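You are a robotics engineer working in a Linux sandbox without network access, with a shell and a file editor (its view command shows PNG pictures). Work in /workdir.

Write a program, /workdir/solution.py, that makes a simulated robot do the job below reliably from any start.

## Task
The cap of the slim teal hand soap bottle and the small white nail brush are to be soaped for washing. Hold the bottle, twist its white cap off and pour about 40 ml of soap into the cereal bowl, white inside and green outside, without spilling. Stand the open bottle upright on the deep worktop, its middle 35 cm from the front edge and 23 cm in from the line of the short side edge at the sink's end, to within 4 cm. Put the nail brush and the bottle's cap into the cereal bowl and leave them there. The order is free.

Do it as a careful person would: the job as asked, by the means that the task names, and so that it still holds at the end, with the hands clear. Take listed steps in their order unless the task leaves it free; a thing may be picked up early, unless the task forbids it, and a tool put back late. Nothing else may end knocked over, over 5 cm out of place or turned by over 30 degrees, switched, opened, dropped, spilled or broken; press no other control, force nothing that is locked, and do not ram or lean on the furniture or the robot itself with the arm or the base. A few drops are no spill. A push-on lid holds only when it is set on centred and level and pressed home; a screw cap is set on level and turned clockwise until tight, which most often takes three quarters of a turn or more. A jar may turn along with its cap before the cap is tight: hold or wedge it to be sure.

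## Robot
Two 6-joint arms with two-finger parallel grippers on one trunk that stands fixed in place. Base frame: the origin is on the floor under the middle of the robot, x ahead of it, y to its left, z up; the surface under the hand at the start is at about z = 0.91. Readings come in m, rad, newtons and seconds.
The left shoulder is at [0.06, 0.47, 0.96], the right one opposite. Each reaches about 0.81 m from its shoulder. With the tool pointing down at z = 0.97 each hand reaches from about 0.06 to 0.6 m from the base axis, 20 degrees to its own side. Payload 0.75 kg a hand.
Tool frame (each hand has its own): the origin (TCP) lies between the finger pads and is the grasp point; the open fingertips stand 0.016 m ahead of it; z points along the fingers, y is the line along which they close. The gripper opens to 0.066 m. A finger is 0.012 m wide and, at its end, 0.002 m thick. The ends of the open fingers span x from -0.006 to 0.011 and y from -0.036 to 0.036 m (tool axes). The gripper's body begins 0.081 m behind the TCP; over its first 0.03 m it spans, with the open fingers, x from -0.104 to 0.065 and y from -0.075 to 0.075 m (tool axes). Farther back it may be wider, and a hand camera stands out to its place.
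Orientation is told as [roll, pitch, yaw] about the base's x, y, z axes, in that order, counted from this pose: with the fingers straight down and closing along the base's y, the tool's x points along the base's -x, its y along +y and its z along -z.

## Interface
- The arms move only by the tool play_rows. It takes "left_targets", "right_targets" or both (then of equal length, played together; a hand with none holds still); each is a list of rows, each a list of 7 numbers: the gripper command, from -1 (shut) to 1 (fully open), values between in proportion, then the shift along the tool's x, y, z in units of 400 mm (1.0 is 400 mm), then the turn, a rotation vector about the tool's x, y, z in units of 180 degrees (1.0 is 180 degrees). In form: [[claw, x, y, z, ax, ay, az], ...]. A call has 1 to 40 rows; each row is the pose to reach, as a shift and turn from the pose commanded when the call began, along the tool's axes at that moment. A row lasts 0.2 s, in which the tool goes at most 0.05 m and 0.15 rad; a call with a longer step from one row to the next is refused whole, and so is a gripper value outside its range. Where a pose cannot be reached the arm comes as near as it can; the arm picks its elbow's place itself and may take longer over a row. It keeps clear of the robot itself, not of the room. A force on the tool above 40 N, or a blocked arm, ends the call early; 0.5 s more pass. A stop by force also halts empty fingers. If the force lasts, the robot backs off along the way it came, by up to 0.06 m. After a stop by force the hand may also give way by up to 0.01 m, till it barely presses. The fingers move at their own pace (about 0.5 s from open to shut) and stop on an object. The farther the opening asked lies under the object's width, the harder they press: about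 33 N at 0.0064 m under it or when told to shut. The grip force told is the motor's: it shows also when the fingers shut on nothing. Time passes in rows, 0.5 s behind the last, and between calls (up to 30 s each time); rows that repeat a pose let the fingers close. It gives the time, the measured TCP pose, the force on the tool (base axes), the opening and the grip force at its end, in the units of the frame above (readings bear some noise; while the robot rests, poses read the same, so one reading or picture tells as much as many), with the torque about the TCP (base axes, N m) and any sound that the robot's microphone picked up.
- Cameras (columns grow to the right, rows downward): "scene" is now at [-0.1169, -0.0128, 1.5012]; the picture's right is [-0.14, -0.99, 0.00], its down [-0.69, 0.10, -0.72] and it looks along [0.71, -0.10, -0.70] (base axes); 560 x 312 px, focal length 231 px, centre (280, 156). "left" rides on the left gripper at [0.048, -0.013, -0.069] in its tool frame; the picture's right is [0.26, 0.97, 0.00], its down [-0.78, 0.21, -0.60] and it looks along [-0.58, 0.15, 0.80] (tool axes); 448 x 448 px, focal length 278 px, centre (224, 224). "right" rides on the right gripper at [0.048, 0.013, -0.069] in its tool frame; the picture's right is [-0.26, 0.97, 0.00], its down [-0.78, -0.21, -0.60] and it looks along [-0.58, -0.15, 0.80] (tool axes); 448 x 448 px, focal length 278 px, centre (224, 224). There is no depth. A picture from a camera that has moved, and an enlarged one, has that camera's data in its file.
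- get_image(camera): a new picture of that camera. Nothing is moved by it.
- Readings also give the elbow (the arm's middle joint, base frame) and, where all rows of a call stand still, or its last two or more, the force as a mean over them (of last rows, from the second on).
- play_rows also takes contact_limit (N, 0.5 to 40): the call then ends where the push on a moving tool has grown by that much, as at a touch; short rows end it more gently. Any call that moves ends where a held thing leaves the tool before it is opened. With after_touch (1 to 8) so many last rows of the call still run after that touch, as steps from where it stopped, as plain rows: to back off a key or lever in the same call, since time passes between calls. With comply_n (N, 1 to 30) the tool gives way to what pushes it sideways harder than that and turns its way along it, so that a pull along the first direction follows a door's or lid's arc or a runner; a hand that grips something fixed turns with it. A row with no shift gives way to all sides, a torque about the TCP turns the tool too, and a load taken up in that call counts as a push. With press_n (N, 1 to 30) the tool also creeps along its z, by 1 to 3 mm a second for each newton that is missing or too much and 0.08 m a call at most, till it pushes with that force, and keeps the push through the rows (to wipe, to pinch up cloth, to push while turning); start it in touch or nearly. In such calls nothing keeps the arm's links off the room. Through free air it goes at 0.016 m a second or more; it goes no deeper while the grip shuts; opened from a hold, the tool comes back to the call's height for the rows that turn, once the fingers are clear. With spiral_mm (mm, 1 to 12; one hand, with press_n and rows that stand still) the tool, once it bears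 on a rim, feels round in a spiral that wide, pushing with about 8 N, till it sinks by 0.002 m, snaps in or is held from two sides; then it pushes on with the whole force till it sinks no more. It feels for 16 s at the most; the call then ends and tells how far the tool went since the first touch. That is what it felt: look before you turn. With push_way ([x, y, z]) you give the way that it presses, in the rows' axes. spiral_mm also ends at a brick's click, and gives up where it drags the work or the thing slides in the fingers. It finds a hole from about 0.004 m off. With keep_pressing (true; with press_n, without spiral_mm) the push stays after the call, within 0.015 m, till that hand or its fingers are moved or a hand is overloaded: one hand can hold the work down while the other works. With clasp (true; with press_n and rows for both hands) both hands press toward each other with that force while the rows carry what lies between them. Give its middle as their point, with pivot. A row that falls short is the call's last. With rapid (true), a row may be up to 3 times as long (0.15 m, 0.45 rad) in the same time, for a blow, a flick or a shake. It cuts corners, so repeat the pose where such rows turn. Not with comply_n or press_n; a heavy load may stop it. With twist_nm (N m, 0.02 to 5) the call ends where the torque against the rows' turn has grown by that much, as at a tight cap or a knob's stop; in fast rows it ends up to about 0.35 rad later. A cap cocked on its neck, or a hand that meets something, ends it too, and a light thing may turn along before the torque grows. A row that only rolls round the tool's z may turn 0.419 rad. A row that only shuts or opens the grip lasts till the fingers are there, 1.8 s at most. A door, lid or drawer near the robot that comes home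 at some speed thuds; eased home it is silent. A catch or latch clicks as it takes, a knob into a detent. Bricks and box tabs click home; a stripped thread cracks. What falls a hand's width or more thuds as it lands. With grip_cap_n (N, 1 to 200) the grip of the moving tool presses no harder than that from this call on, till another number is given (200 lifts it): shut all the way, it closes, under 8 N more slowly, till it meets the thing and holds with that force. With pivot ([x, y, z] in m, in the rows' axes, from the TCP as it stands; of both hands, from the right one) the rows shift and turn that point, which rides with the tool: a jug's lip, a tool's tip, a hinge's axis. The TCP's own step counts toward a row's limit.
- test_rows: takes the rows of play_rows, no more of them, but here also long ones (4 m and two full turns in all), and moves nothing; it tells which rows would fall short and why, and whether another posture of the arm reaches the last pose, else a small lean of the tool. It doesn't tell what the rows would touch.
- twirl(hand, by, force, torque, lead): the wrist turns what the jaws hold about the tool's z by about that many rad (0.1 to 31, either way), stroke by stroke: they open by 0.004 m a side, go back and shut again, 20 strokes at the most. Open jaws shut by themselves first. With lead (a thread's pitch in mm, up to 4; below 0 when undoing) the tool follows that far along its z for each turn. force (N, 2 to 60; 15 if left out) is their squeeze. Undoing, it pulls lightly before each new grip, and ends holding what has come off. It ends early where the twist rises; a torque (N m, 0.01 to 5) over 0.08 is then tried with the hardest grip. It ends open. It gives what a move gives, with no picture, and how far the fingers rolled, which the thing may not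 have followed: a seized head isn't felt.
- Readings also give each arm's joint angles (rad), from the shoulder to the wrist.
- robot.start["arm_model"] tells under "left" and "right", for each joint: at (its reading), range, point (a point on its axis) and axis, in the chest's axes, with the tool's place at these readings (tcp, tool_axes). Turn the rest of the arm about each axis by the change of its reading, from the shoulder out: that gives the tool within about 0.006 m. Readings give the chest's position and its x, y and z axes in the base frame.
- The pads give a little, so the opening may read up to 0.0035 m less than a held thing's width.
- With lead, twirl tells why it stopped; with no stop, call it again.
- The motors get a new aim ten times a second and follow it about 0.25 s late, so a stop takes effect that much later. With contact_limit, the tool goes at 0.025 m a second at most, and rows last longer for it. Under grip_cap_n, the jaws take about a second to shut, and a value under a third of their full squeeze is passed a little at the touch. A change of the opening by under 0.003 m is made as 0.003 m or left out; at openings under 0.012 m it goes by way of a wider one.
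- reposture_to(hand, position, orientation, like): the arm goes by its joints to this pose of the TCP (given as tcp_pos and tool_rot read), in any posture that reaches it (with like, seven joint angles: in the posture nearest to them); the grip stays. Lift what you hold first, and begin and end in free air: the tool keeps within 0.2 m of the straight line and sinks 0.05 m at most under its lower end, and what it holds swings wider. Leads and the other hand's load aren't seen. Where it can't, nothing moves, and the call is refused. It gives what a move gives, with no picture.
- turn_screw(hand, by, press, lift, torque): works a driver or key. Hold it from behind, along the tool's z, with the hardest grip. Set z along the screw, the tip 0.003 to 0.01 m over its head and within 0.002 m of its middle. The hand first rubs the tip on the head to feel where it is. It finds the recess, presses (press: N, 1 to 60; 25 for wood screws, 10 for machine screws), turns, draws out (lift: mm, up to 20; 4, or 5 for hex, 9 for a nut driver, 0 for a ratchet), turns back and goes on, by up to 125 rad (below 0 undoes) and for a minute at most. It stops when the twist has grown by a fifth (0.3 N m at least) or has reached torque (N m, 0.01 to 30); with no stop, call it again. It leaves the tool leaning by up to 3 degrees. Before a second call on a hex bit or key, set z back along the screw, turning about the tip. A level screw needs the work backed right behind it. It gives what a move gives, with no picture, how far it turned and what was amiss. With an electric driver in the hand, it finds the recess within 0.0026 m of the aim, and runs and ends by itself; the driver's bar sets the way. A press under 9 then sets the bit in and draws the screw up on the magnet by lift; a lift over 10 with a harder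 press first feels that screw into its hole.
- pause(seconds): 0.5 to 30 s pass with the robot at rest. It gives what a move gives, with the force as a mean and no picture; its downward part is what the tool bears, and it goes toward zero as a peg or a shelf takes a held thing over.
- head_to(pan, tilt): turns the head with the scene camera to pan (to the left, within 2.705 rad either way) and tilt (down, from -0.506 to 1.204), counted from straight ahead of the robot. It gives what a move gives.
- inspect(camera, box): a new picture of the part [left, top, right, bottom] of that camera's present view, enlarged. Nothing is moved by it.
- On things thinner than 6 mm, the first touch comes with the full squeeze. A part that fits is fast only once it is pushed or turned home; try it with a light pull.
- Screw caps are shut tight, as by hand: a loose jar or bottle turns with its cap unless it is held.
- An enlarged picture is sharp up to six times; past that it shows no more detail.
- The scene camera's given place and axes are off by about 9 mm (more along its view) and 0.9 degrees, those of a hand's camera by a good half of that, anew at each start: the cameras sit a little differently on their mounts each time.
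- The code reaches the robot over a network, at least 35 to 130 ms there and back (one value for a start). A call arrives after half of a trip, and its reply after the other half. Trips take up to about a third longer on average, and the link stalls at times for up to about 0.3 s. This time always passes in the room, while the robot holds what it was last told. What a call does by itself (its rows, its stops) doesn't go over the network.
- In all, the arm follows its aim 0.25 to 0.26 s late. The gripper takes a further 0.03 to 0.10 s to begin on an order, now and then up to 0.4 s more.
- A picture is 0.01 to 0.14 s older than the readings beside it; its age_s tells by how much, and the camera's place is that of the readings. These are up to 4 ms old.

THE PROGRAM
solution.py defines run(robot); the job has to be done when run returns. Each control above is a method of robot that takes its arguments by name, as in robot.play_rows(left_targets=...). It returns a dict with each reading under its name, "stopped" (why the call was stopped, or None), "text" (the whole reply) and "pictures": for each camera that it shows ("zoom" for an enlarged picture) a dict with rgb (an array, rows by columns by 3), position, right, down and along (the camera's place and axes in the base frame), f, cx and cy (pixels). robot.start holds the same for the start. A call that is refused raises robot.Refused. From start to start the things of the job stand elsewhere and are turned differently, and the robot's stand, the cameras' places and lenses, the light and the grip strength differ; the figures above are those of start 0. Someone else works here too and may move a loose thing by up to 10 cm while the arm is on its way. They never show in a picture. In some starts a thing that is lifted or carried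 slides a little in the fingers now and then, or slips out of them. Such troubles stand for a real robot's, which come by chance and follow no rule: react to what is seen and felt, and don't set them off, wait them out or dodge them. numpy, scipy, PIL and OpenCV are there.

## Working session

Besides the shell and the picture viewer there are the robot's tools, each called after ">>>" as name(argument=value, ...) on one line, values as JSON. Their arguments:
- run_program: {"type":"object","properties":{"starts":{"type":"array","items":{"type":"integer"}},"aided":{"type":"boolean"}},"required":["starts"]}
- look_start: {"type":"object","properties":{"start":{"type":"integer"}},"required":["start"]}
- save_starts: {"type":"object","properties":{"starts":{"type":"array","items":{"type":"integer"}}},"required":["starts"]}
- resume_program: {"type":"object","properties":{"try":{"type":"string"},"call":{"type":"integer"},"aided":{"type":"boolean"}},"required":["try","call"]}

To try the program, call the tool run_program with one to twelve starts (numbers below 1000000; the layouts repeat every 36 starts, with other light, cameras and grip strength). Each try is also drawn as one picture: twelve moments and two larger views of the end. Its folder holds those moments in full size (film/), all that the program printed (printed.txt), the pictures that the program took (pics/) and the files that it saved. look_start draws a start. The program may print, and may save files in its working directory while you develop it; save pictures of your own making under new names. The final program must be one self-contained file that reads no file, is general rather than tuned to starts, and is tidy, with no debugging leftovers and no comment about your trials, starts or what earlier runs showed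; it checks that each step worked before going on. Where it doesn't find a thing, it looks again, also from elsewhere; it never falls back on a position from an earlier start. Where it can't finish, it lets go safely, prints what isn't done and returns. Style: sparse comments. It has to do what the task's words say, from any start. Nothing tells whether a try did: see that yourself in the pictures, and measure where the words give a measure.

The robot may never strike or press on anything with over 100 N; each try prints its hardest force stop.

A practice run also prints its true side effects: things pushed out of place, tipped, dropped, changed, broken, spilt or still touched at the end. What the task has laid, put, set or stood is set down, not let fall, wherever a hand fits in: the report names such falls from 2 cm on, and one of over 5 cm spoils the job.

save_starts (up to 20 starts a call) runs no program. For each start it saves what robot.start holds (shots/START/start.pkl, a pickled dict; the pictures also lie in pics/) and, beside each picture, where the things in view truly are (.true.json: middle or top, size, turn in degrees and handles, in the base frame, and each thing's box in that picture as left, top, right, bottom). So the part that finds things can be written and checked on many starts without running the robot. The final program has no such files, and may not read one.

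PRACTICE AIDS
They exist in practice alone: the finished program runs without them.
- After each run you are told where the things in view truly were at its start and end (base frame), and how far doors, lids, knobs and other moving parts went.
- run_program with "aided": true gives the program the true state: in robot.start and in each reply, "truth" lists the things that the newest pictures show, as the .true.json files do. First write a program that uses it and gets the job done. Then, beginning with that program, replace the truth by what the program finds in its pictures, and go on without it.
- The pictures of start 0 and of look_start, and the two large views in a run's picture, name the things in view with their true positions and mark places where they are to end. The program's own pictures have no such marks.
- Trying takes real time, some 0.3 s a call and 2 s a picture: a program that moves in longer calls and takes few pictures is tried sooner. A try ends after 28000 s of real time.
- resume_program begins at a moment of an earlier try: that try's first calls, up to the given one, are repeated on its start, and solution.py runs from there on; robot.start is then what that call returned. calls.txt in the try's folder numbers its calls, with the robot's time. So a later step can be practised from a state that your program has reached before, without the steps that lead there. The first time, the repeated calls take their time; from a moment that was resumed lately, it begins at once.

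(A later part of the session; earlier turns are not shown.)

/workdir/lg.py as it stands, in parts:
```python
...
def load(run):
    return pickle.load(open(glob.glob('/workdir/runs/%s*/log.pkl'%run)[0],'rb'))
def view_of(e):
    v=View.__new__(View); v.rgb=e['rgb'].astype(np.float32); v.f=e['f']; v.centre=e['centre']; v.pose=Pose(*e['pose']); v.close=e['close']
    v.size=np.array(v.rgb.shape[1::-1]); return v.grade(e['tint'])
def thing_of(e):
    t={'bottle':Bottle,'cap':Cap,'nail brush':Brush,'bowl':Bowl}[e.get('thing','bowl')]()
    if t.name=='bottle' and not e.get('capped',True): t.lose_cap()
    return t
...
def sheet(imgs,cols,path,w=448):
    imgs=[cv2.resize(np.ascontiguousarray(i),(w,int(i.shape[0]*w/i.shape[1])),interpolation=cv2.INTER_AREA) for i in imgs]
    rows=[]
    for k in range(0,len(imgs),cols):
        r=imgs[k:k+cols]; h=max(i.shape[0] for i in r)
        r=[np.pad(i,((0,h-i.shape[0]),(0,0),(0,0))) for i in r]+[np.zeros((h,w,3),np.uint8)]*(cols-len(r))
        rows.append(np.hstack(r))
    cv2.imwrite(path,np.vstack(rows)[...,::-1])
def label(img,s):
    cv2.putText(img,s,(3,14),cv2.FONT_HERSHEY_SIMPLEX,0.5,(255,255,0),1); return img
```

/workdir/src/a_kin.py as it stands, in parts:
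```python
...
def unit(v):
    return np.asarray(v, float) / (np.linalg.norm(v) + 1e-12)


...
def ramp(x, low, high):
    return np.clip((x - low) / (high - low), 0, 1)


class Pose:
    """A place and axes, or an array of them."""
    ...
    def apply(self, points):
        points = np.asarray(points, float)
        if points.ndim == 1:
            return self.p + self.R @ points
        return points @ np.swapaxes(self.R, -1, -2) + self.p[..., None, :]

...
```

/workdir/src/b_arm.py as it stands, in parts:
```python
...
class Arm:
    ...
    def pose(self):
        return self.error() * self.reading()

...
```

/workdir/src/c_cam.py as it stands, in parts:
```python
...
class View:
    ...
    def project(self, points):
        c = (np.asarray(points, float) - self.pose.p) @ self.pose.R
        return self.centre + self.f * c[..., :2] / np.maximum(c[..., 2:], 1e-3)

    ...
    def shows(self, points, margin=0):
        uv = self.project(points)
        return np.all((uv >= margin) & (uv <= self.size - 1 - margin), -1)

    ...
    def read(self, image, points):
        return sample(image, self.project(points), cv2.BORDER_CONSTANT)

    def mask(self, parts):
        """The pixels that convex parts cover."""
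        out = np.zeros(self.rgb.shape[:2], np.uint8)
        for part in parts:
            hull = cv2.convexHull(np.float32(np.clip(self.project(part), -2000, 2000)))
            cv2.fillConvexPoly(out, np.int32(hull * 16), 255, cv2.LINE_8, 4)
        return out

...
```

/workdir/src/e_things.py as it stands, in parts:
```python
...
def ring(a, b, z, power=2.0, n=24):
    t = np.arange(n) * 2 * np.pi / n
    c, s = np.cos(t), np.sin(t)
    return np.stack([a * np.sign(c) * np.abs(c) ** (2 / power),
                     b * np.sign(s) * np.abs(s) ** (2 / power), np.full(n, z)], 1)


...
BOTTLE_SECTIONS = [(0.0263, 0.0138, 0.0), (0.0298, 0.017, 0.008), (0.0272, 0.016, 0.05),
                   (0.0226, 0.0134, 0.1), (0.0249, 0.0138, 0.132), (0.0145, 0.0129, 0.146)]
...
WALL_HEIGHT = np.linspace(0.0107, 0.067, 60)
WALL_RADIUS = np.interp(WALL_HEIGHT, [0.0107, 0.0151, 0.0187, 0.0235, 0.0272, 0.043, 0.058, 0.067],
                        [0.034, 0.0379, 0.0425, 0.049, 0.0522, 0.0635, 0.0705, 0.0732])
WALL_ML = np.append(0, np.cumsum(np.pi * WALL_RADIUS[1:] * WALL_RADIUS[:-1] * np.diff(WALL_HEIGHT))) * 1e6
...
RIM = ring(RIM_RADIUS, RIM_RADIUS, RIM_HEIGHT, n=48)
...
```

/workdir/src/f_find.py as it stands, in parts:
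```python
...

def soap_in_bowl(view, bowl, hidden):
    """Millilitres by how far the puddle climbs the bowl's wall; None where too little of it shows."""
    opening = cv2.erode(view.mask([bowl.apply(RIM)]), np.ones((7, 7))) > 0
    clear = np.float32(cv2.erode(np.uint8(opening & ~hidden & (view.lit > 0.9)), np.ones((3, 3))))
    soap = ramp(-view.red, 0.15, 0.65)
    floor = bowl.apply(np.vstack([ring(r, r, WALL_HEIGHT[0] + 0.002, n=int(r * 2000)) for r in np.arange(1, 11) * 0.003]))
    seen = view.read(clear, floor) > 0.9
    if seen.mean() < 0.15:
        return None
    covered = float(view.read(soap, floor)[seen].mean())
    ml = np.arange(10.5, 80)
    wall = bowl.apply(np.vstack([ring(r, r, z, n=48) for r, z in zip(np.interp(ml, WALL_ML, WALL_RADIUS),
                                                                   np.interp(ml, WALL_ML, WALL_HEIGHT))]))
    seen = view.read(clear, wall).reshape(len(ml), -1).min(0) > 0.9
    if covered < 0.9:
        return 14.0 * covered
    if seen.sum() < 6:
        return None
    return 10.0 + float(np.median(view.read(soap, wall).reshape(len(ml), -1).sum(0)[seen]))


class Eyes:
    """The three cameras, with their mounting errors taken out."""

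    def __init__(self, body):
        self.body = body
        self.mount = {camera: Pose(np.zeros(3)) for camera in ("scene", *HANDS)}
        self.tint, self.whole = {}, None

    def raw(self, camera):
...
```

View /workdir/v/a.png

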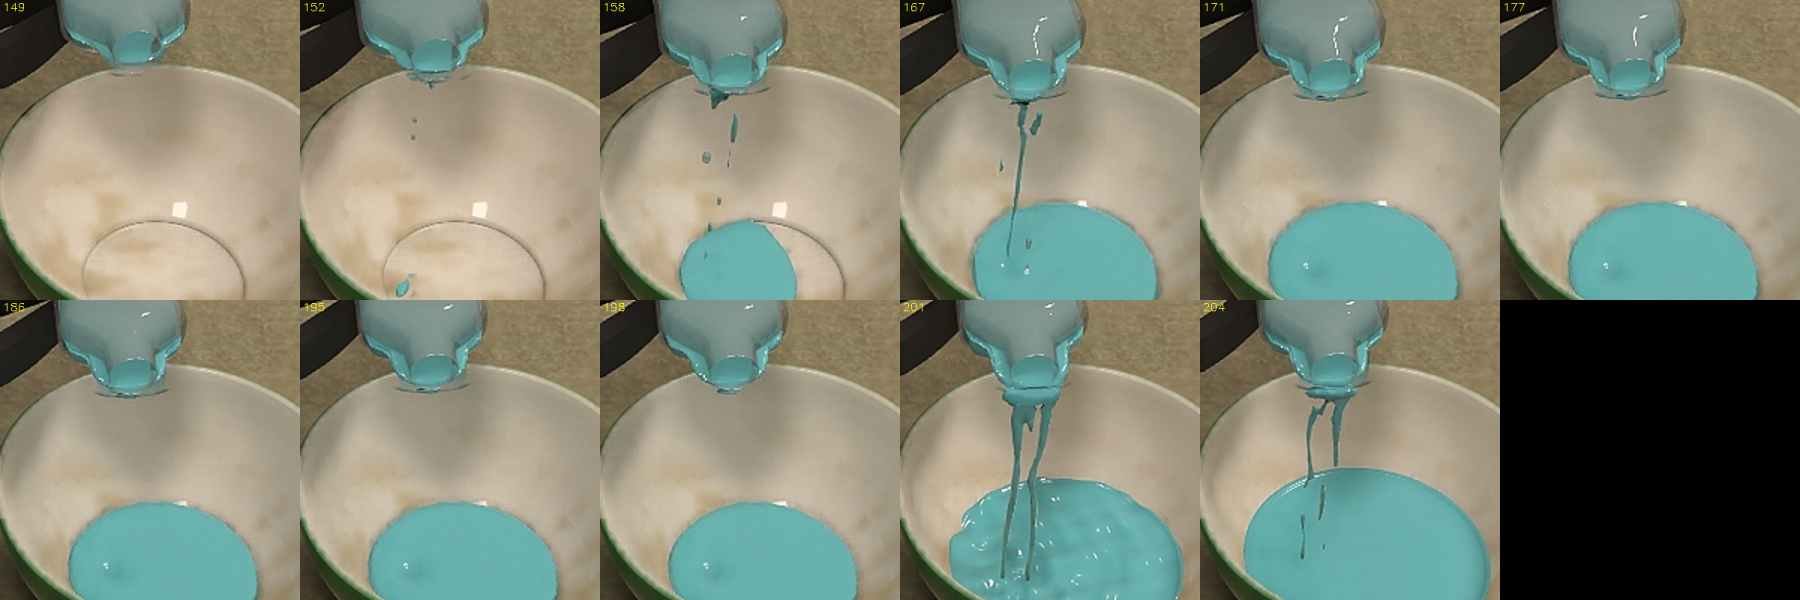

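```bash
cd /workdir && grep -h '!!\|Trouble' runs/021_start*/printed.txt | cut -c1-330 | head; sed -n 14,50p runs/021_start14/printed.txt | grep -v gauge | cut -c1-130; python3 - <<'E'
from lg import *
out=[]
for run in ('021_start0','021_start14','021_start7'):
    L=[e for e in load(run) if e['kind']=='spot' and e['thing']=='bottle' and not e['close']]
    for e in [L[0]]+[[x for x in L if x['n']>205][:1],[]][run.endswith('7')]+([L[-1]] if run.endswith('14') else []):
        v=view_of(e); t=thing_of(e); P=Pose(*e['fit']); c=v.project(P.apply(t.middle)).astype(int)
        img=cv2.resize(e['rgb'][max(c[1]-100,0):c[1]+100,c[0]-50:c[0]+50].copy(),None,fx=3,fy=3,interpolation=cv2.INTER_CUBIC)
        near=unit((v.pose.p-P.p)*[1,1,0])
        for z in np.arange(0,0.15,0.01):
            a=np.interp(z,[s[2] for s in BOTTLE_SECTIONS],[s[0] for s in BOTTLE_SECTIONS]); b=np.interp(z,[s[2] for s in BOTTLE_SECTIONS],[s[1] for s in BOTTLE_SECTIONS])
            R=P.apply(ring(a-.001,b-.001,z,3.0)); uv=(v.project(R)-[c[0]-50,max(c[1]-100,0)]+.5)*3
            k=np.argmin(uv[:,1]); cv2.circle(img,tuple(np.int32(uv[k])),1,(255,0,0),-1); cv2.putText(img,str(round(z*100)),(int(uv[k,0])+70,int(uv[k,1])+4),0,.35,(255,255,0))
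        out.append(label(img,run[4:]+' %d'%e['n']))
sheet(out,6,'v/a.png',300)
E
```

```text
[201 247.5] !! play_rows None ["right hand out of reach, approached as far as the arm can: row 1 (row 1: the arm can't take that pose from this posture; short by 0.0 m and 0.052 rad)", "right joints allow a turn about the tool's z of: [1.745, -4.363]"]
[ 50  67.3]    spot bottle hand OK score 0.62 share 0.96 shift [-2. -0.] err [ 2. -1.] yaw 0
[ 54  71.8]    spot bottle head no score 0.41 share 0.44 shift [56.  6.] err [57.  5.] yaw -9
[ 55  71.8]    spot bottle hand OK score 0.55 share 0.82 shift [2. 0.] err [ 4. -0.] yaw -1
[ 57  73.9]    spot bottle head no score 0.25 share 0.24 shift [5. 1.] err [7. 0.] yaw -65
[ 58  73.9]    spot bottle hand OK score 0.50 share 0.75 shift [3. 0.] err [ 5. -0.] yaw -4
[ 61  77.9]    shut left 0.0284 lag [-0. -1.  0.] [-1. -1.  1.]
[ 69  94.5]    held bottle off (tool axes) [ 0. -2. -1.] tilt true/own 34 35 w 0.0284
[ 69  94.5]    cap shift [ 1.1 -0.6  4. ] share 1.00 err [-2. -3.  3.]
[ 74  98.4]    cap shift [ 0.9  0.2 -0.9] share 1.00 err [-1. -2.  2.]
[ 79 104.0]    shut right 0.0253 lag [0. 1. 1.] [ 1. -0. -2.]
[ 85 114.2]    shut right 0.0251 lag [-1.  0.  2.] [1. 1. 1.]
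[ 91 124.5]    shut right 0.0253 lag [0. 1. 3.] [ 0. -0. -0.]
[ 94 130.7] > pour
[ 97 142.3]    held bottle off (tool axes) [-0.  2. -1.] tilt true/own 1 0 w 0.0284
[ 97 142.3]    held cap off (tool axes) [ 2. -0. -1.] tilt true/own 17 17 w 0.0253
[ 97 142.3]    spot bowl head OK score 0.79 share 1.00 shift [-1.  0.] err [ 2. -1.] yaw 0
[110 159.4]    held bottle off (tool axes) [-3.  0. -0.] tilt true/own 60 59 w 0.0284
```

View /workdir/v/a.png

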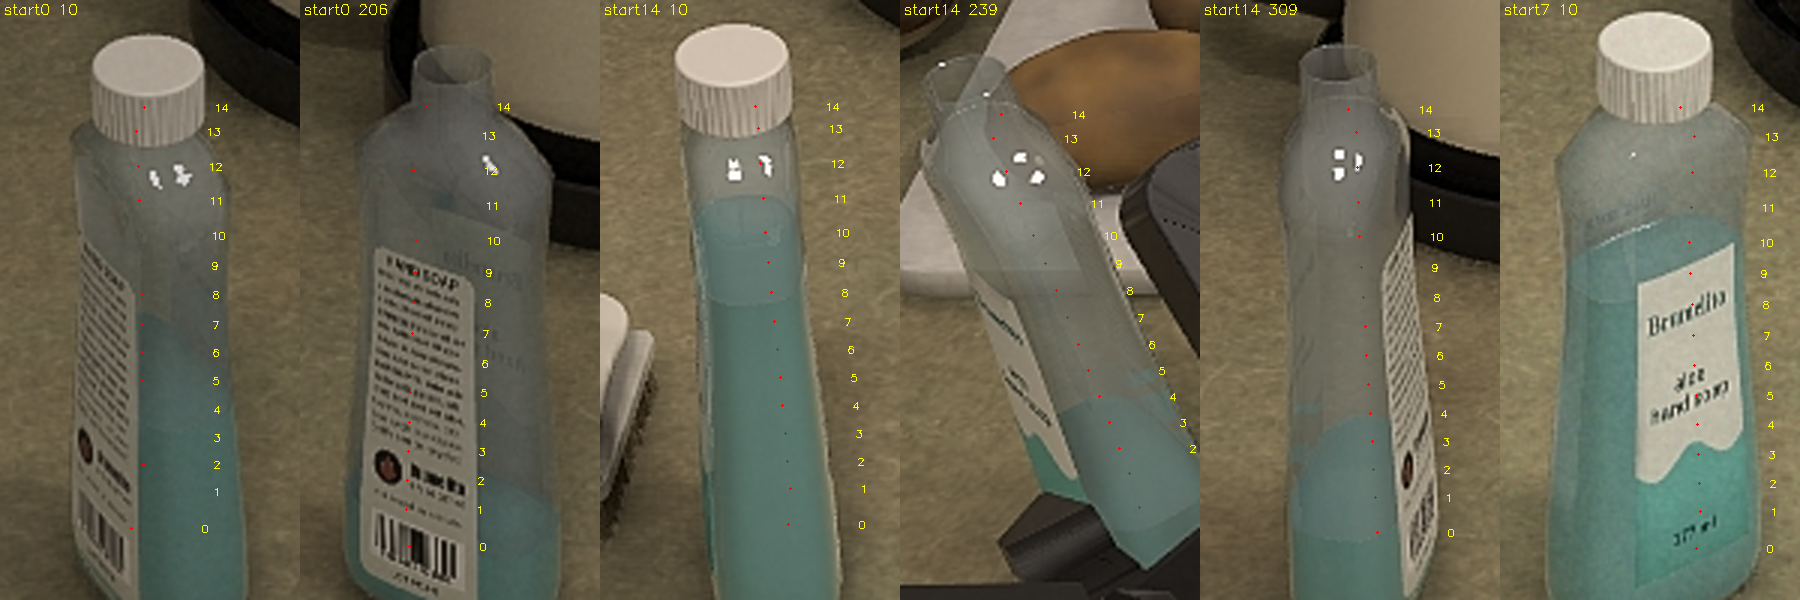

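```bash
cd /workdir && python3 - <<'E'
p='src/f_find.py'; s=open(p).read()
old=s[s.index("def soap_in_bowl("):s.index("class Eyes")]
new='''def soap_in_bowl(view, bowl, hidden):
    """Millilitres by how far the puddle climbs the bowl's wall; None where too little of it shows."""
    opening = cv2.erode(view.mask([bowl.apply(RIM)]), np.ones((5, 5))) > 0
    clear = np.float32(opening & ~hidden) * view.clear
    floor = bowl.apply(np.vstack([ring(r, r, WALL_HEIGHT[0] + 0.002, n=int(r * 2000)) for r in np.arange(1, 11) * 0.003]))
    floor = floor[view.read(clear, floor) > 0.9]
    if len(floor) < 50:
        return None
    depth = max(np.percentile(view.read(-view.red, floor), 70), 0.45)
    soap = ramp(-view.red / depth, 0.3, 0.7)
    covered = float(view.read(soap, floor).mean())
    if covered < 0.85:
        return 12.0 * covered + float(np.sum(soap * clear > 0.5) > 0.004 * clear.sum())
    ml = np.arange(10.5, 100)
    wall = bowl.apply(np.vstack([ring(r, r, z, n=48) for r, z in zip(np.interp(ml, WALL_ML, WALL_RADIUS),
                                                                   np.interp(ml, WALL_ML, WALL_HEIGHT))]))
    seen = view.read(clear, wall).reshape(len(ml), -1).min(0) > 0.9
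    return 10.0 + float(np.median(view.read(soap, wall).reshape(len(ml), -1).sum(0)[seen])) if seen.sum() > 5 else None


'''
s=s.replace(old,new); open(p,'w').write(s)
E
cat > t24.py <<'E'
from lg import *
out=[]
for run in sys.argv[1:]:
    s=''
    for e in load(run):
        if e['kind'] in('rim',) and not e['close'] and 140<e['n']<212:
            v=view_of(e); B=Pose(*e['fit']); ml=soap_in_bowl(v,B,np.zeros(v.red.shape,bool))
            s+='%d:%s '%(e['n'],ml and round(ml,1)); last=e,v,B,ml
    print(run,s)
    e=[e for e in load(run) if e['kind']=='spot' and e['thing']=='bowl' and e['n']>=last[0]['n']][0]; v=view_of(e); B=Pose(*e['fit'])
    ml=soap_in_bowl(v,B,np.zeros(v.red.shape,bool)); print('later',e['n'],ml)
    e,v,B,ml=last
    img=cv2.resize(e['rgb'],None,fx=3,fy=3,interpolation=cv2.INTER_CUBIC)
    for m,c in ((ml,(255,0,0)),(40,(0,0,255))):
        r,z=np.interp(m,WALL_ML,WALL_RADIUS),np.interp(m,WALL_ML,WALL_HEIGHT)
        for uv in v.project(B.apply(np.vstack([ring(r,r,z,n=48),RIM]))): cv2.circle(img,tuple(np.int32((uv+.5)*3)),2,c,-1)
    out.append(img[50:850,400:1350])
sheet(out,3,'v/a.png',620)
E
python3 t24.py 021_start0 021_start14 021_start7
```

```text
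021_start0 143:0.0 146:0.0 149:0.0 152:0.0 155:0.0 158:0.0 161:1.0 164:6.2 167:10.0 169:10.0 172:10.0 175:10.0 178:10.0 181:10.0 184:10.0 187:18.6 189:36.8 194:54.2 
later 195 54.596439361572266
021_start14 143:1.2 146:1.2 149:1.2 152:1.4 155:4.8 158:9.1 161:10.0 164:15.7 167:26.1 169:27.8 171:27.9 174:28.0 177:28.0 180:28.0 183:28.0 186:28.0 189:27.9 192:27.9 195:28.1 198:27.3 201:71.8 204:98.1 209:94.9 
later 210 94.22235870361328
021_start7 143:1.1 146:1.1 149:0.1 152:1.1 155:2.6 158:6.1 161:10.8 163:10.0 166:11.4 169:19.0 172:26.9 175:39.7 178:48.4 181:58.1 184:71.5 187:77.0 190:92.0 193:97.4 196:99.9 199:99.9 202:99.9 207:98.5 
later 211 98.93655395507812
```

View /workdir/v/a.png

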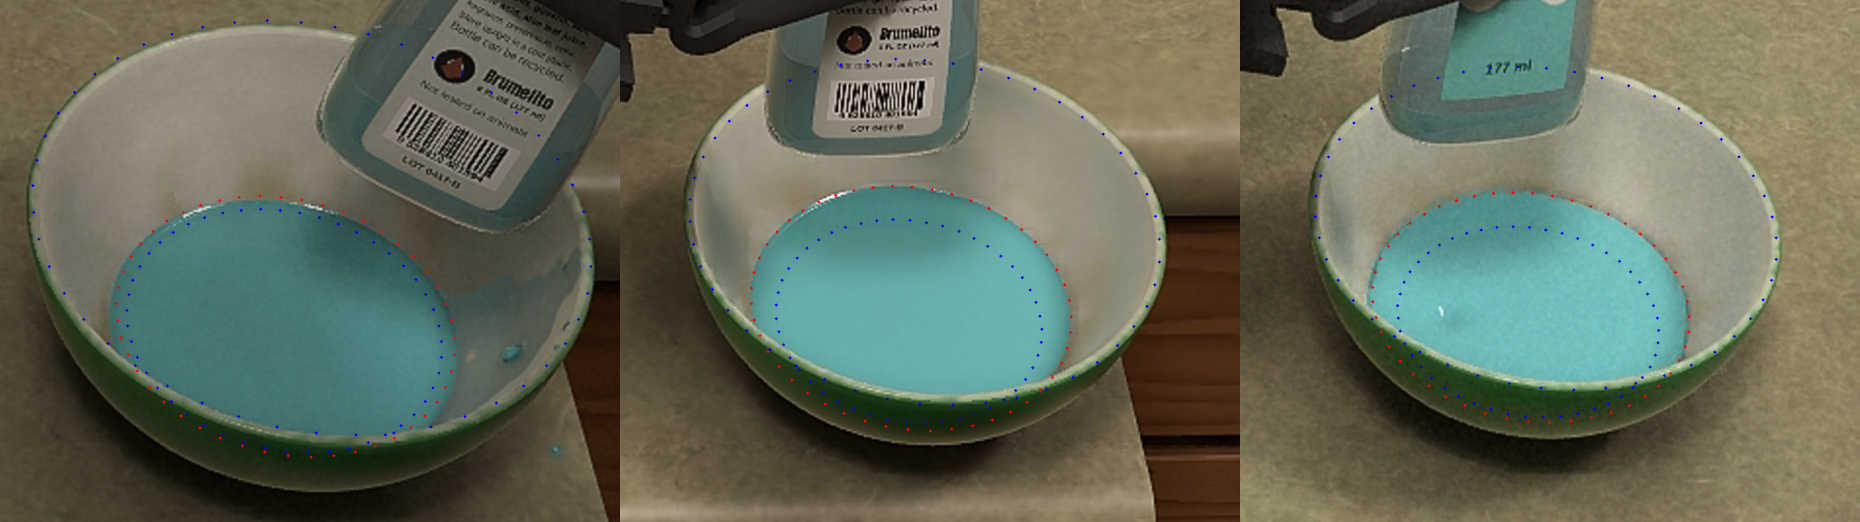

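```bash
cd /workdir && cat > t25.py <<'E'
from lg import *
Z=[s[2] for s in BOTTLE_SECTIONS]
def sec(z): return np.interp(z,Z,[s[0] for s in BOTTLE_SECTIONS])-.001, np.interp(z,Z,[s[1] for s in BOTTLE_SECTIONS])-.001
zs=np.arange(0.002,0.135,0.0005); VOL=np.cumsum([3.533*sec(z)[0]*sec(z)[1]*0.0005*1e6 for z in zs])
def level(e):
    v=view_of(e); P=Pose(*e['fit']); teal=ramp(-v.red,0.25,0.55)
    whole=v.mask([P.apply(np.vstack([ring(*sec(z),z,3.0) for z in (0.004,0.05,0.13)]))])>0
    whole=cv2.erode(np.uint8(whole),np.ones((3,3)))>0
    best=[]
    for z in zs[10:]:
        m=(v.mask([P.apply(np.vstack([ring(*sec(k),k,3.0) for k in (0.004,z)]))])>0)&whole
        best.append((teal[m]-0.3).sum())
    k=np.argmax(best); return zs[10:][k],VOL[10:][k],v,P
if __name__=='__main__':
  out=[]
  for run in sys.argv[1:]:
    L=[e for e in load(run) if e['kind']=='spot' and e['thing']=='bottle' and e['ok'] and e['reach']>0 and e['close']]
    for e in (L[0],L[-1]):
        z,ml,v,P=level(e); print(run,e['n'],e['close'],'level %.1f mm %.1f ml'%(z*1000,ml))
        c=v.project(P.apply(np.array([0,0,z]))).astype(int); o=np.maximum(c-40,0)
        img=cv2.resize(e['rgb'][o[1]:o[1]+80,o[0]:o[0]+80].copy(),None,fx=5,fy=5,interpolation=cv2.INTER_CUBIC)
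        for uv in v.project(P.apply(ring(*sec(z),z,3.0))): cv2.circle(img,tuple(np.int32((uv-o+.5)*5)),1,(255,0,0),-1)
        out.append(label(img,run[4:]+' %d'%e['n']))
  sheet(out,4,'v/a.png',400)
E
python3 t25.py 021_start0 021_start14
```

```text
021_start0 49 True level 8.0 mm 9.4 ml
021_start0 212 True level 7.0 mm 7.7 ml
021_start14 50 True level 7.0 mm 7.7 ml
021_start14 292 True level 7.0 mm 7.7 ml
```

View /workdir/v/a.png

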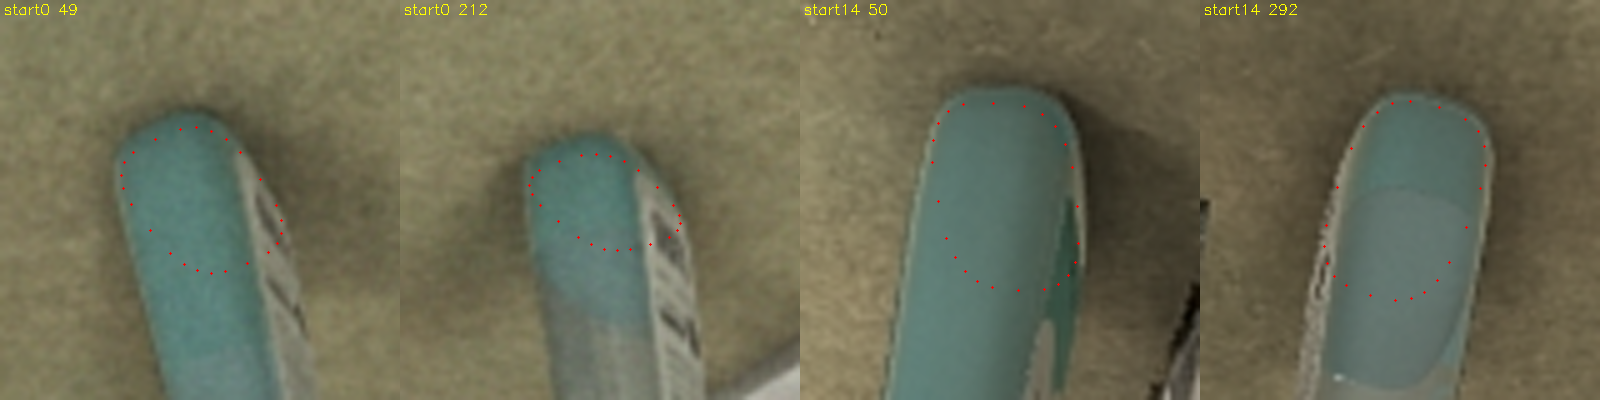

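```bash
cd /workdir; ls; wc -l src/*; cat build.sh; cat src/a_kin.py src/b_arm.py
```

```text
__pycache__
build.sh
cal9.pkl
dev.py
e2.py
e3.py
e4.py
e5.py
e6.py
e7.py
lay.py
layouts.pkl
lg.py
lst.py
lst2.py
mont.py
off.pkl
old
pics
runs
sc.pkl
shots
solution.py
src
start0
t1.py
t10.py
t11.py
t12.py
t13.py
t14.py
t15.py
t16.py
t17.py
t18.py
t19.py
t2.py
t20.py
t21.py
t22.py
t23.py
t24.py
t25.py
t3.py
t4.py
t5.py
t6.py
t7.py
t8.py
t9.py
v
  193 src/a_kin.py
  148 src/b_arm.py
  195 src/c_cam.py
   38 src/d_cal.py
  126 src/e_things.py
  163 src/f_find.py
  170 src/g_room.py
  201 src/h_plan.py
  486 src/i_job.py
   90 src/x_dev.py
 1810 total
#!/bin/bash
cd /workdir; cat src/[a-i]_*.py > solution.py; [ "$1" = final ] || cat src/x_dev.py >> solution.py; python3 -m py_compile solution.py && wc -l solution.py
"""Uncaps the hand soap, pours 40 ml into the bowl, stands the bottle and lays cap and brush in the soap.

Lengths are in metres and angles in radians, in the robot's base frame unless told otherwise.
"""
import heapq
from collections import Counter, namedtuple
from itertools import product

import cv2
import numpy as np
from scipy import ndimage
from scipy.optimize import least_squares, minimize
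from scipy.spatial.distance import cdist
from scipy.spatial.transform import Rotation

TABLE = 0.91
GOAL_FROM_CORNER = np.array([0.35, 0.23, 0.0])
DOSE_ML = 40.0

X, Y, UP = np.eye(3)
HANDS = ("left", "right")
OTHER = {"left": "right", "right": "left"}
SIDE = {"left": 1.0, "right": -1.0}


class Trouble(Exception):
    """A step didn't work and has to be thought over."""


# ---------------------------------------------------------------- geometry

def unit(v):
    return np.asarray(v, float) / (np.linalg.norm(v) + 1e-12)


def span(a, b):
    """Level distance between two points."""
    return float(np.hypot(a[0] - b[0], a[1] - b[1]))


def turn_vector(v):
    v = np.array(v, float)
    return cv2.Rodrigues(v)[0] if v.ndim == 1 else Rotation.from_rotvec(v).as_matrix()


def turn(axis, angle):
    return turn_vector(np.multiply.outer(angle, axis))


def rot_vector(R):
    return Rotation.from_matrix(np.array(R)).as_rotvec()


def heading(angle):
    return np.array([np.cos(angle), np.sin(angle), 0.0])


def bearing(v):
    return float(np.arctan2(v[1], v[0]))


def wrap(angle, period=2 * np.pi):
    return (angle + period / 2) % period - period / 2


def ramp(x, low, high):
    return np.clip((x - low) / (high - low), 0, 1)


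class Pose:
    """A place and axes, or an array of them."""

    def __init__(self, p, R=np.eye(3)):
        self.p, self.R = np.asarray(p, float), np.asarray(R, float)

    def __mul__(self, other):
        return Pose(self.p + (self.R @ other.p[..., None])[..., 0], self.R @ other.R)

    def __getitem__(self, k):
        return Pose(self.p[k], self.R[k])

    def inv(self):
        return Pose(-(self.p[..., None, :] @ self.R)[..., 0, :], np.swapaxes(self.R, -1, -2))

    def apply(self, points):
        points = np.asarray(points, float)
        if points.ndim == 1:
            return self.p + self.R @ points
        return points @ np.swapaxes(self.R, -1, -2) + self.p[..., None, :]

    def shifted(self, d):
        return Pose(self.p + d, self.R)

    def backed(self, d):
        return self.shifted(-d * self.R[..., 2])

    def turned(self, R, about):
        return Pose(about + R @ (self.p - about), R @ self.R)

    def yaw(self):
        return bearing(self.R[:, 0])


def standing(x, y, yaw=0.0, lift=0.0):
    x, y, yaw, lift = np.broadcast_arrays(x, y, yaw, lift)
    return Pose(np.stack([x, y, TABLE + lift], -1), turn(UP, yaw))


def choices(*ranges):
    """Every combination of the ranges, as one array for each."""
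    return np.array(list(product(*ranges))).T


def through(poses, step=0.02, angle=0.08, pivot=np.zeros(3)):
    """Even steps from the first pose through the others, with the pivot going straight."""
    places, axes = [poses[0].p[None]], [poses[0].R[None]]
    for a, b in zip(poses, poses[1:]):
        w = rot_vector(b.R @ a.R.T)
        n = int(np.ceil(max(np.linalg.norm(b.p - a.p) / step, np.linalg.norm(w) / angle, 1e-6)))
        share = np.arange(1, n + 1)[:, None] / n
        R = turn_vector(share * w) @ a.R
        places.append((1 - share) * a.apply(pivot) + share * b.apply(pivot) - R @ pivot)
        axes.append(R)
    return Pose(np.vstack(places), np.vstack(axes))


# ---------------------------------------------------------------- arm kinematics

TOOL_DOWN = np.diag([-1.0, 1.0, -1.0])
SHOULDER = {h: np.array([0.06, 0.47 * SIDE[h], 0.96]) for h in HANDS}
UPPER_ARM, FOREARM, ELBOW_OFFSET = 0.3059, 0.30, 0.1961
WRIST = np.array([0.0, 0.0, -0.1998])
JOINT_LOW = np.array([-3.054, -1.815, 0.035, -3.054, -1.833, -3.054])
JOINT_HIGH = np.array([3.054, 1.222, 3.107, 3.054, 2.199, 3.054])
FULL_OPENING = 0.066
FINGERTIP = np.array([0.003, 0.0, 0.016])


def tool_axes(yaw, pitch):
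    """Fingers pointing along yaw and pitch below level, closing level."""
    return turn(UP, yaw) @ turn(Y, pitch - np.pi / 2) @ TOOL_DOWN


def arm_points(hand, q):
    """Elbow, wrist and tool pose for six joint angles (or an array of such)."""
    s, q = -SIDE[hand], np.moveaxis(np.asarray(q, float), -1, 0)
    waist = turn(UP, s * q[0])
    elbow = SHOULDER[hand] + (waist @ turn(Y, q[1] + ELBOW_OFFSET))[..., 2] * UPPER_ARM
    fore = waist @ turn(Y, q[1] + q[2])
    wrist = elbow + fore[..., 2] * FOREARM
    R = fore @ turn(UP, s * q[3]) @ turn(Y, q[4]) @ turn(UP, s * q[5])
    return elbow, wrist, Pose(wrist - R @ WRIST, R)


def tool_at(hand, q):
    return arm_points(hand, q)[2]


def solve_arm(hand, pose, bend):
    """Joint angles for poses, with the wrist bent the way of bend's sign; beyond reach the elbow is straight."""
    s, way = -SIDE[hand], 1.0 if bend > 0 else -1.0
    w = np.moveaxis(pose.apply(WRIST) - SHOULDER[hand], -1, 0)
    d = np.linalg.norm(w, axis=0)
    yaw, lean = np.arctan2(w[1], w[0]), np.arctan2(np.hypot(w[0], w[1]), w[2])
    upper = lean - np.arccos(np.clip((UPPER_ARM ** 2 + d * d - FOREARM ** 2) / (2 * UPPER_ARM * d), -1, 1))
    fore = lean + np.arccos(np.clip((FOREARM ** 2 + d * d - UPPER_ARM ** 2) / (2 * FOREARM * d), -1, 1))
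    M = turn(Y, -fore) @ turn(UP, -yaw) @ pose.R
    return np.stack([s * yaw, upper - ELBOW_OFFSET, fore - upper + ELBOW_OFFSET,
                     s * np.arctan2(way * M[..., 1, 2], way * M[..., 0, 2]),
                     way * np.arccos(np.clip(M[..., 2, 2], -1, 1)),
                     s * np.arctan2(way * M[..., 2, 1], -way * M[..., 2, 0])], -1)


def joint_margin(q):
    """How far joint angles keep from their stops, a stretched elbow and a straight wrist."""
    stops = np.minimum(q - JOINT_LOW, JOINT_HIGH - q).min(-1)
    return np.minimum(stops, np.minimum(q[..., 2] - ELBOW_OFFSET - 0.1, np.abs(q[..., 4]) - 0.05))


def track(hand, poses, bend, margin=0.1):
    """Joint angles along an array of poses; None where the arm can't follow them smoothly."""
    q = solve_arm(hand, poses, bend)
    if joint_margin(q).min() < margin or (len(q) > 1 and np.abs(np.diff(q, axis=0)).max() > 0.45):
        return None
    return q


def joint_line(a, b, step):
    """Joint angles from a to b, easing in and out and skipping the wrist's straight position."""
    t = np.linspace(0, 1, int(np.max(np.abs(b - a) * [1, 1, 1, 0.6, 0.6, 0.6]) / step) + 3)[:, None]
    q = a + (b - a) * (0.3 * t + 0.7 * t * t * (3 - 2 * t))
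    q[1:, 4] = np.copysign(np.maximum(np.abs(q[1:, 4]), 0.14), q[1:, 4])
    return q


# ---------------------------------------------------------------- moving

JOINT_FRICTION = np.array([0.003, 0.0145, 0.0075, 0.004, 0.004, 0.004])


def joint_sag(q):
    return np.array([0, 0.012 + 0.018 * np.sin(q[1] + ELBOW_OFFSET), 0.012, 0, 0.001, 0])


class Arm:
    """One arm: where it is, where it is meant to be, and the lead that its soft joints need."""

    def __init__(self, hand, state):
        self.hand, self.state = hand, state
        self.zero = np.zeros(6)
        self.grip = 1.0
        self.way_out = []
        self.resume_from_reading()

    def resume_from_reading(self):
        self.command, self.aim = self.reading(), self.joints()
        self.lean, self.trim = np.zeros(6), np.zeros(6)
        self.in_step = False

    def reading(self):
        R = Rotation.from_euler("xyz", self.state[self.hand + "_tool_rot"]).as_matrix()
        return Pose(self.state[self.hand + "_tcp_pos"], R @ TOOL_DOWN)

    def joints(self):
        return np.delete(np.array(self.state[self.hand + "_joint angles"], float), 2) + self.zero

    def error(self):
        """Takes poses as the motors read them to where they truly are."""
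        q = self.joints()
        return tool_at(self.hand, q) * tool_at(self.hand, q - self.zero).inv()

    def pose(self):
        return self.error() * self.reading()

    def aimed(self):
        return tool_at(self.hand, self.aim)

    def width(self):
        return self.state[self.hand + "_width"]

    def opening(self):
        return (self.grip + 1) / 2 * FULL_OPENING

    def led(self, q):
        motor = q - self.zero - joint_sag(q) + JOINT_FRICTION * self.lean + self.trim
        return tool_at(self.hand, np.clip(motor, JOINT_LOW + 0.005, JOINT_HIGH - 0.005))

    def commands(self, joint_path):
        out = [self.command]
        for q in joint_path:
            self.lean = np.clip(self.lean + (q - self.aim) / 0.002, -1, 1)
            self.trim *= np.exp(-np.abs(q - self.aim) / 0.3)
            self.aim = np.array(q)
            out.append(self.led(q))
        return through(out, 0.048, 0.144)[1:]

    def rows(self, poses):
        steps = self.command.inv() * poses
        return np.column_stack([np.full(len(steps.p), self.grip), steps.p / 0.4, rot_vector(steps.R) / np.pi]).tolist()


class Body:
    """The robot's controls, in true base coordinates."""

    def __init__(self, robot):
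        self.robot = robot
        self.state = dict(robot.start)
        self.arms = {h: Arm(h, self.state) for h in HANDS}

    def call(self, control, **arguments):
        try:
            reply = getattr(self.robot, control)(**arguments)
        except self.robot.Refused as refusal:
            raise Trouble(f"{control} was refused: {refusal}") from refusal
        self.state.update(reply)
        return reply

    def check(self, hand, reply):
        why = reply["stopped"] or ("out of reach" if "out of reach" in reply["text"] else None)
        if why:
            self.arms[hand].resume_from_reading()
            raise Trouble(f"the {hand} arm stopped short ({why})")

    def play(self, hand, joint_path):
        arm = self.arms[hand]
        poses = arm.commands(joint_path)
        for i in range(0, len(poses.p), 40):
            part = poses[i:i + 40]
            self.check(hand, self.call("play_rows", **{hand + "_targets": arm.rows(part)}))
            arm.command = part[-1]

    def move(self, hand, *poses, step=0.012, angle=0.08, pivot=np.zeros(3)):
        arm = self.arms[hand]
        path = track(hand, through([arm.aimed(), *poses], step, angle, pivot), arm.aim[4], 0.0)
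        if path is None:
            raise Trouble(f"the {hand} arm can't follow its path")
        self.play(hand, path[1:])

    def reposture(self, hand, q):
        """Goes joint by joint, which also brings the commanded pose in step with the robot's."""
        arm = self.arms[hand]
        arm.lean, arm.trim = ramp(q - arm.aim, -0.01, 0.01) * 2 - 1, np.zeros(6)
        pose = arm.led(q)
        reply = self.call("reposture_to", hand=hand, position=pose.p.tolist(),
                          orientation=Rotation.from_matrix(pose.R @ TOOL_DOWN).as_euler("xyz").tolist(),
                          like=np.insert(q - arm.zero, 2, 0.0).tolist())
        arm.command, arm.aim, arm.in_step = pose, np.array(q), True
        self.check(hand, reply)

    def follow(self, hand, stops, step):
        """Goes through postures; rows can't take the wrist through its straight position, reposture can."""
        arm = self.arms[hand]
        path = np.vstack([joint_line(a, b, step)[1:] for a, b in zip([arm.aim, *stops], stops)])
        for part in np.split(path, np.flatnonzero(np.diff(np.sign(path[:, 4]))) + 1):
            if not arm.in_step or arm.aim[4] * part[0, 4] < 0:
                self.reposture(hand, part[0])
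            self.play(hand, part)

    def settle(self, hand, tolerance=0.0015, tries=3):
        """Takes up what lag is left, joint by joint."""
        arm = self.arms[hand]
        for _ in range(tries):
            now, goal = arm.pose(), arm.aimed()
            if np.linalg.norm(goal.p - now.p) < tolerance and np.linalg.norm(rot_vector(goal.R @ now.R.T)) < 0.012:
                return
            lag = wrap(arm.aim - solve_arm(hand, now, arm.aim[4]))
            lag[np.abs(lag) < 0.0012] = 0
            arm.trim = np.clip(arm.trim + lag * np.where(lag * arm.lean > 0, 0.9, 0.5), -0.04, 0.04)
            arm.lean = np.where(lag == 0, arm.lean, np.sign(lag))
            self.play(hand, [arm.aim])

    def hold_still(self, hand):
        """Takes off the lead for friction, so that a jolt doesn't make the arm creep on."""
        self.arms[hand].lean = np.zeros(6)
        self.play(hand, [self.arms[hand].aim])

    def set_grip(self, hand, width):
        arm = self.arms[hand]
        arm.grip = float(np.clip(2 * width / FULL_OPENING - 1, -1, 1))
        self.call("play_rows", **{hand + "_targets": [[arm.grip, 0, 0, 0, 0, 0, 0]] * 2})
        return arm.width()
```

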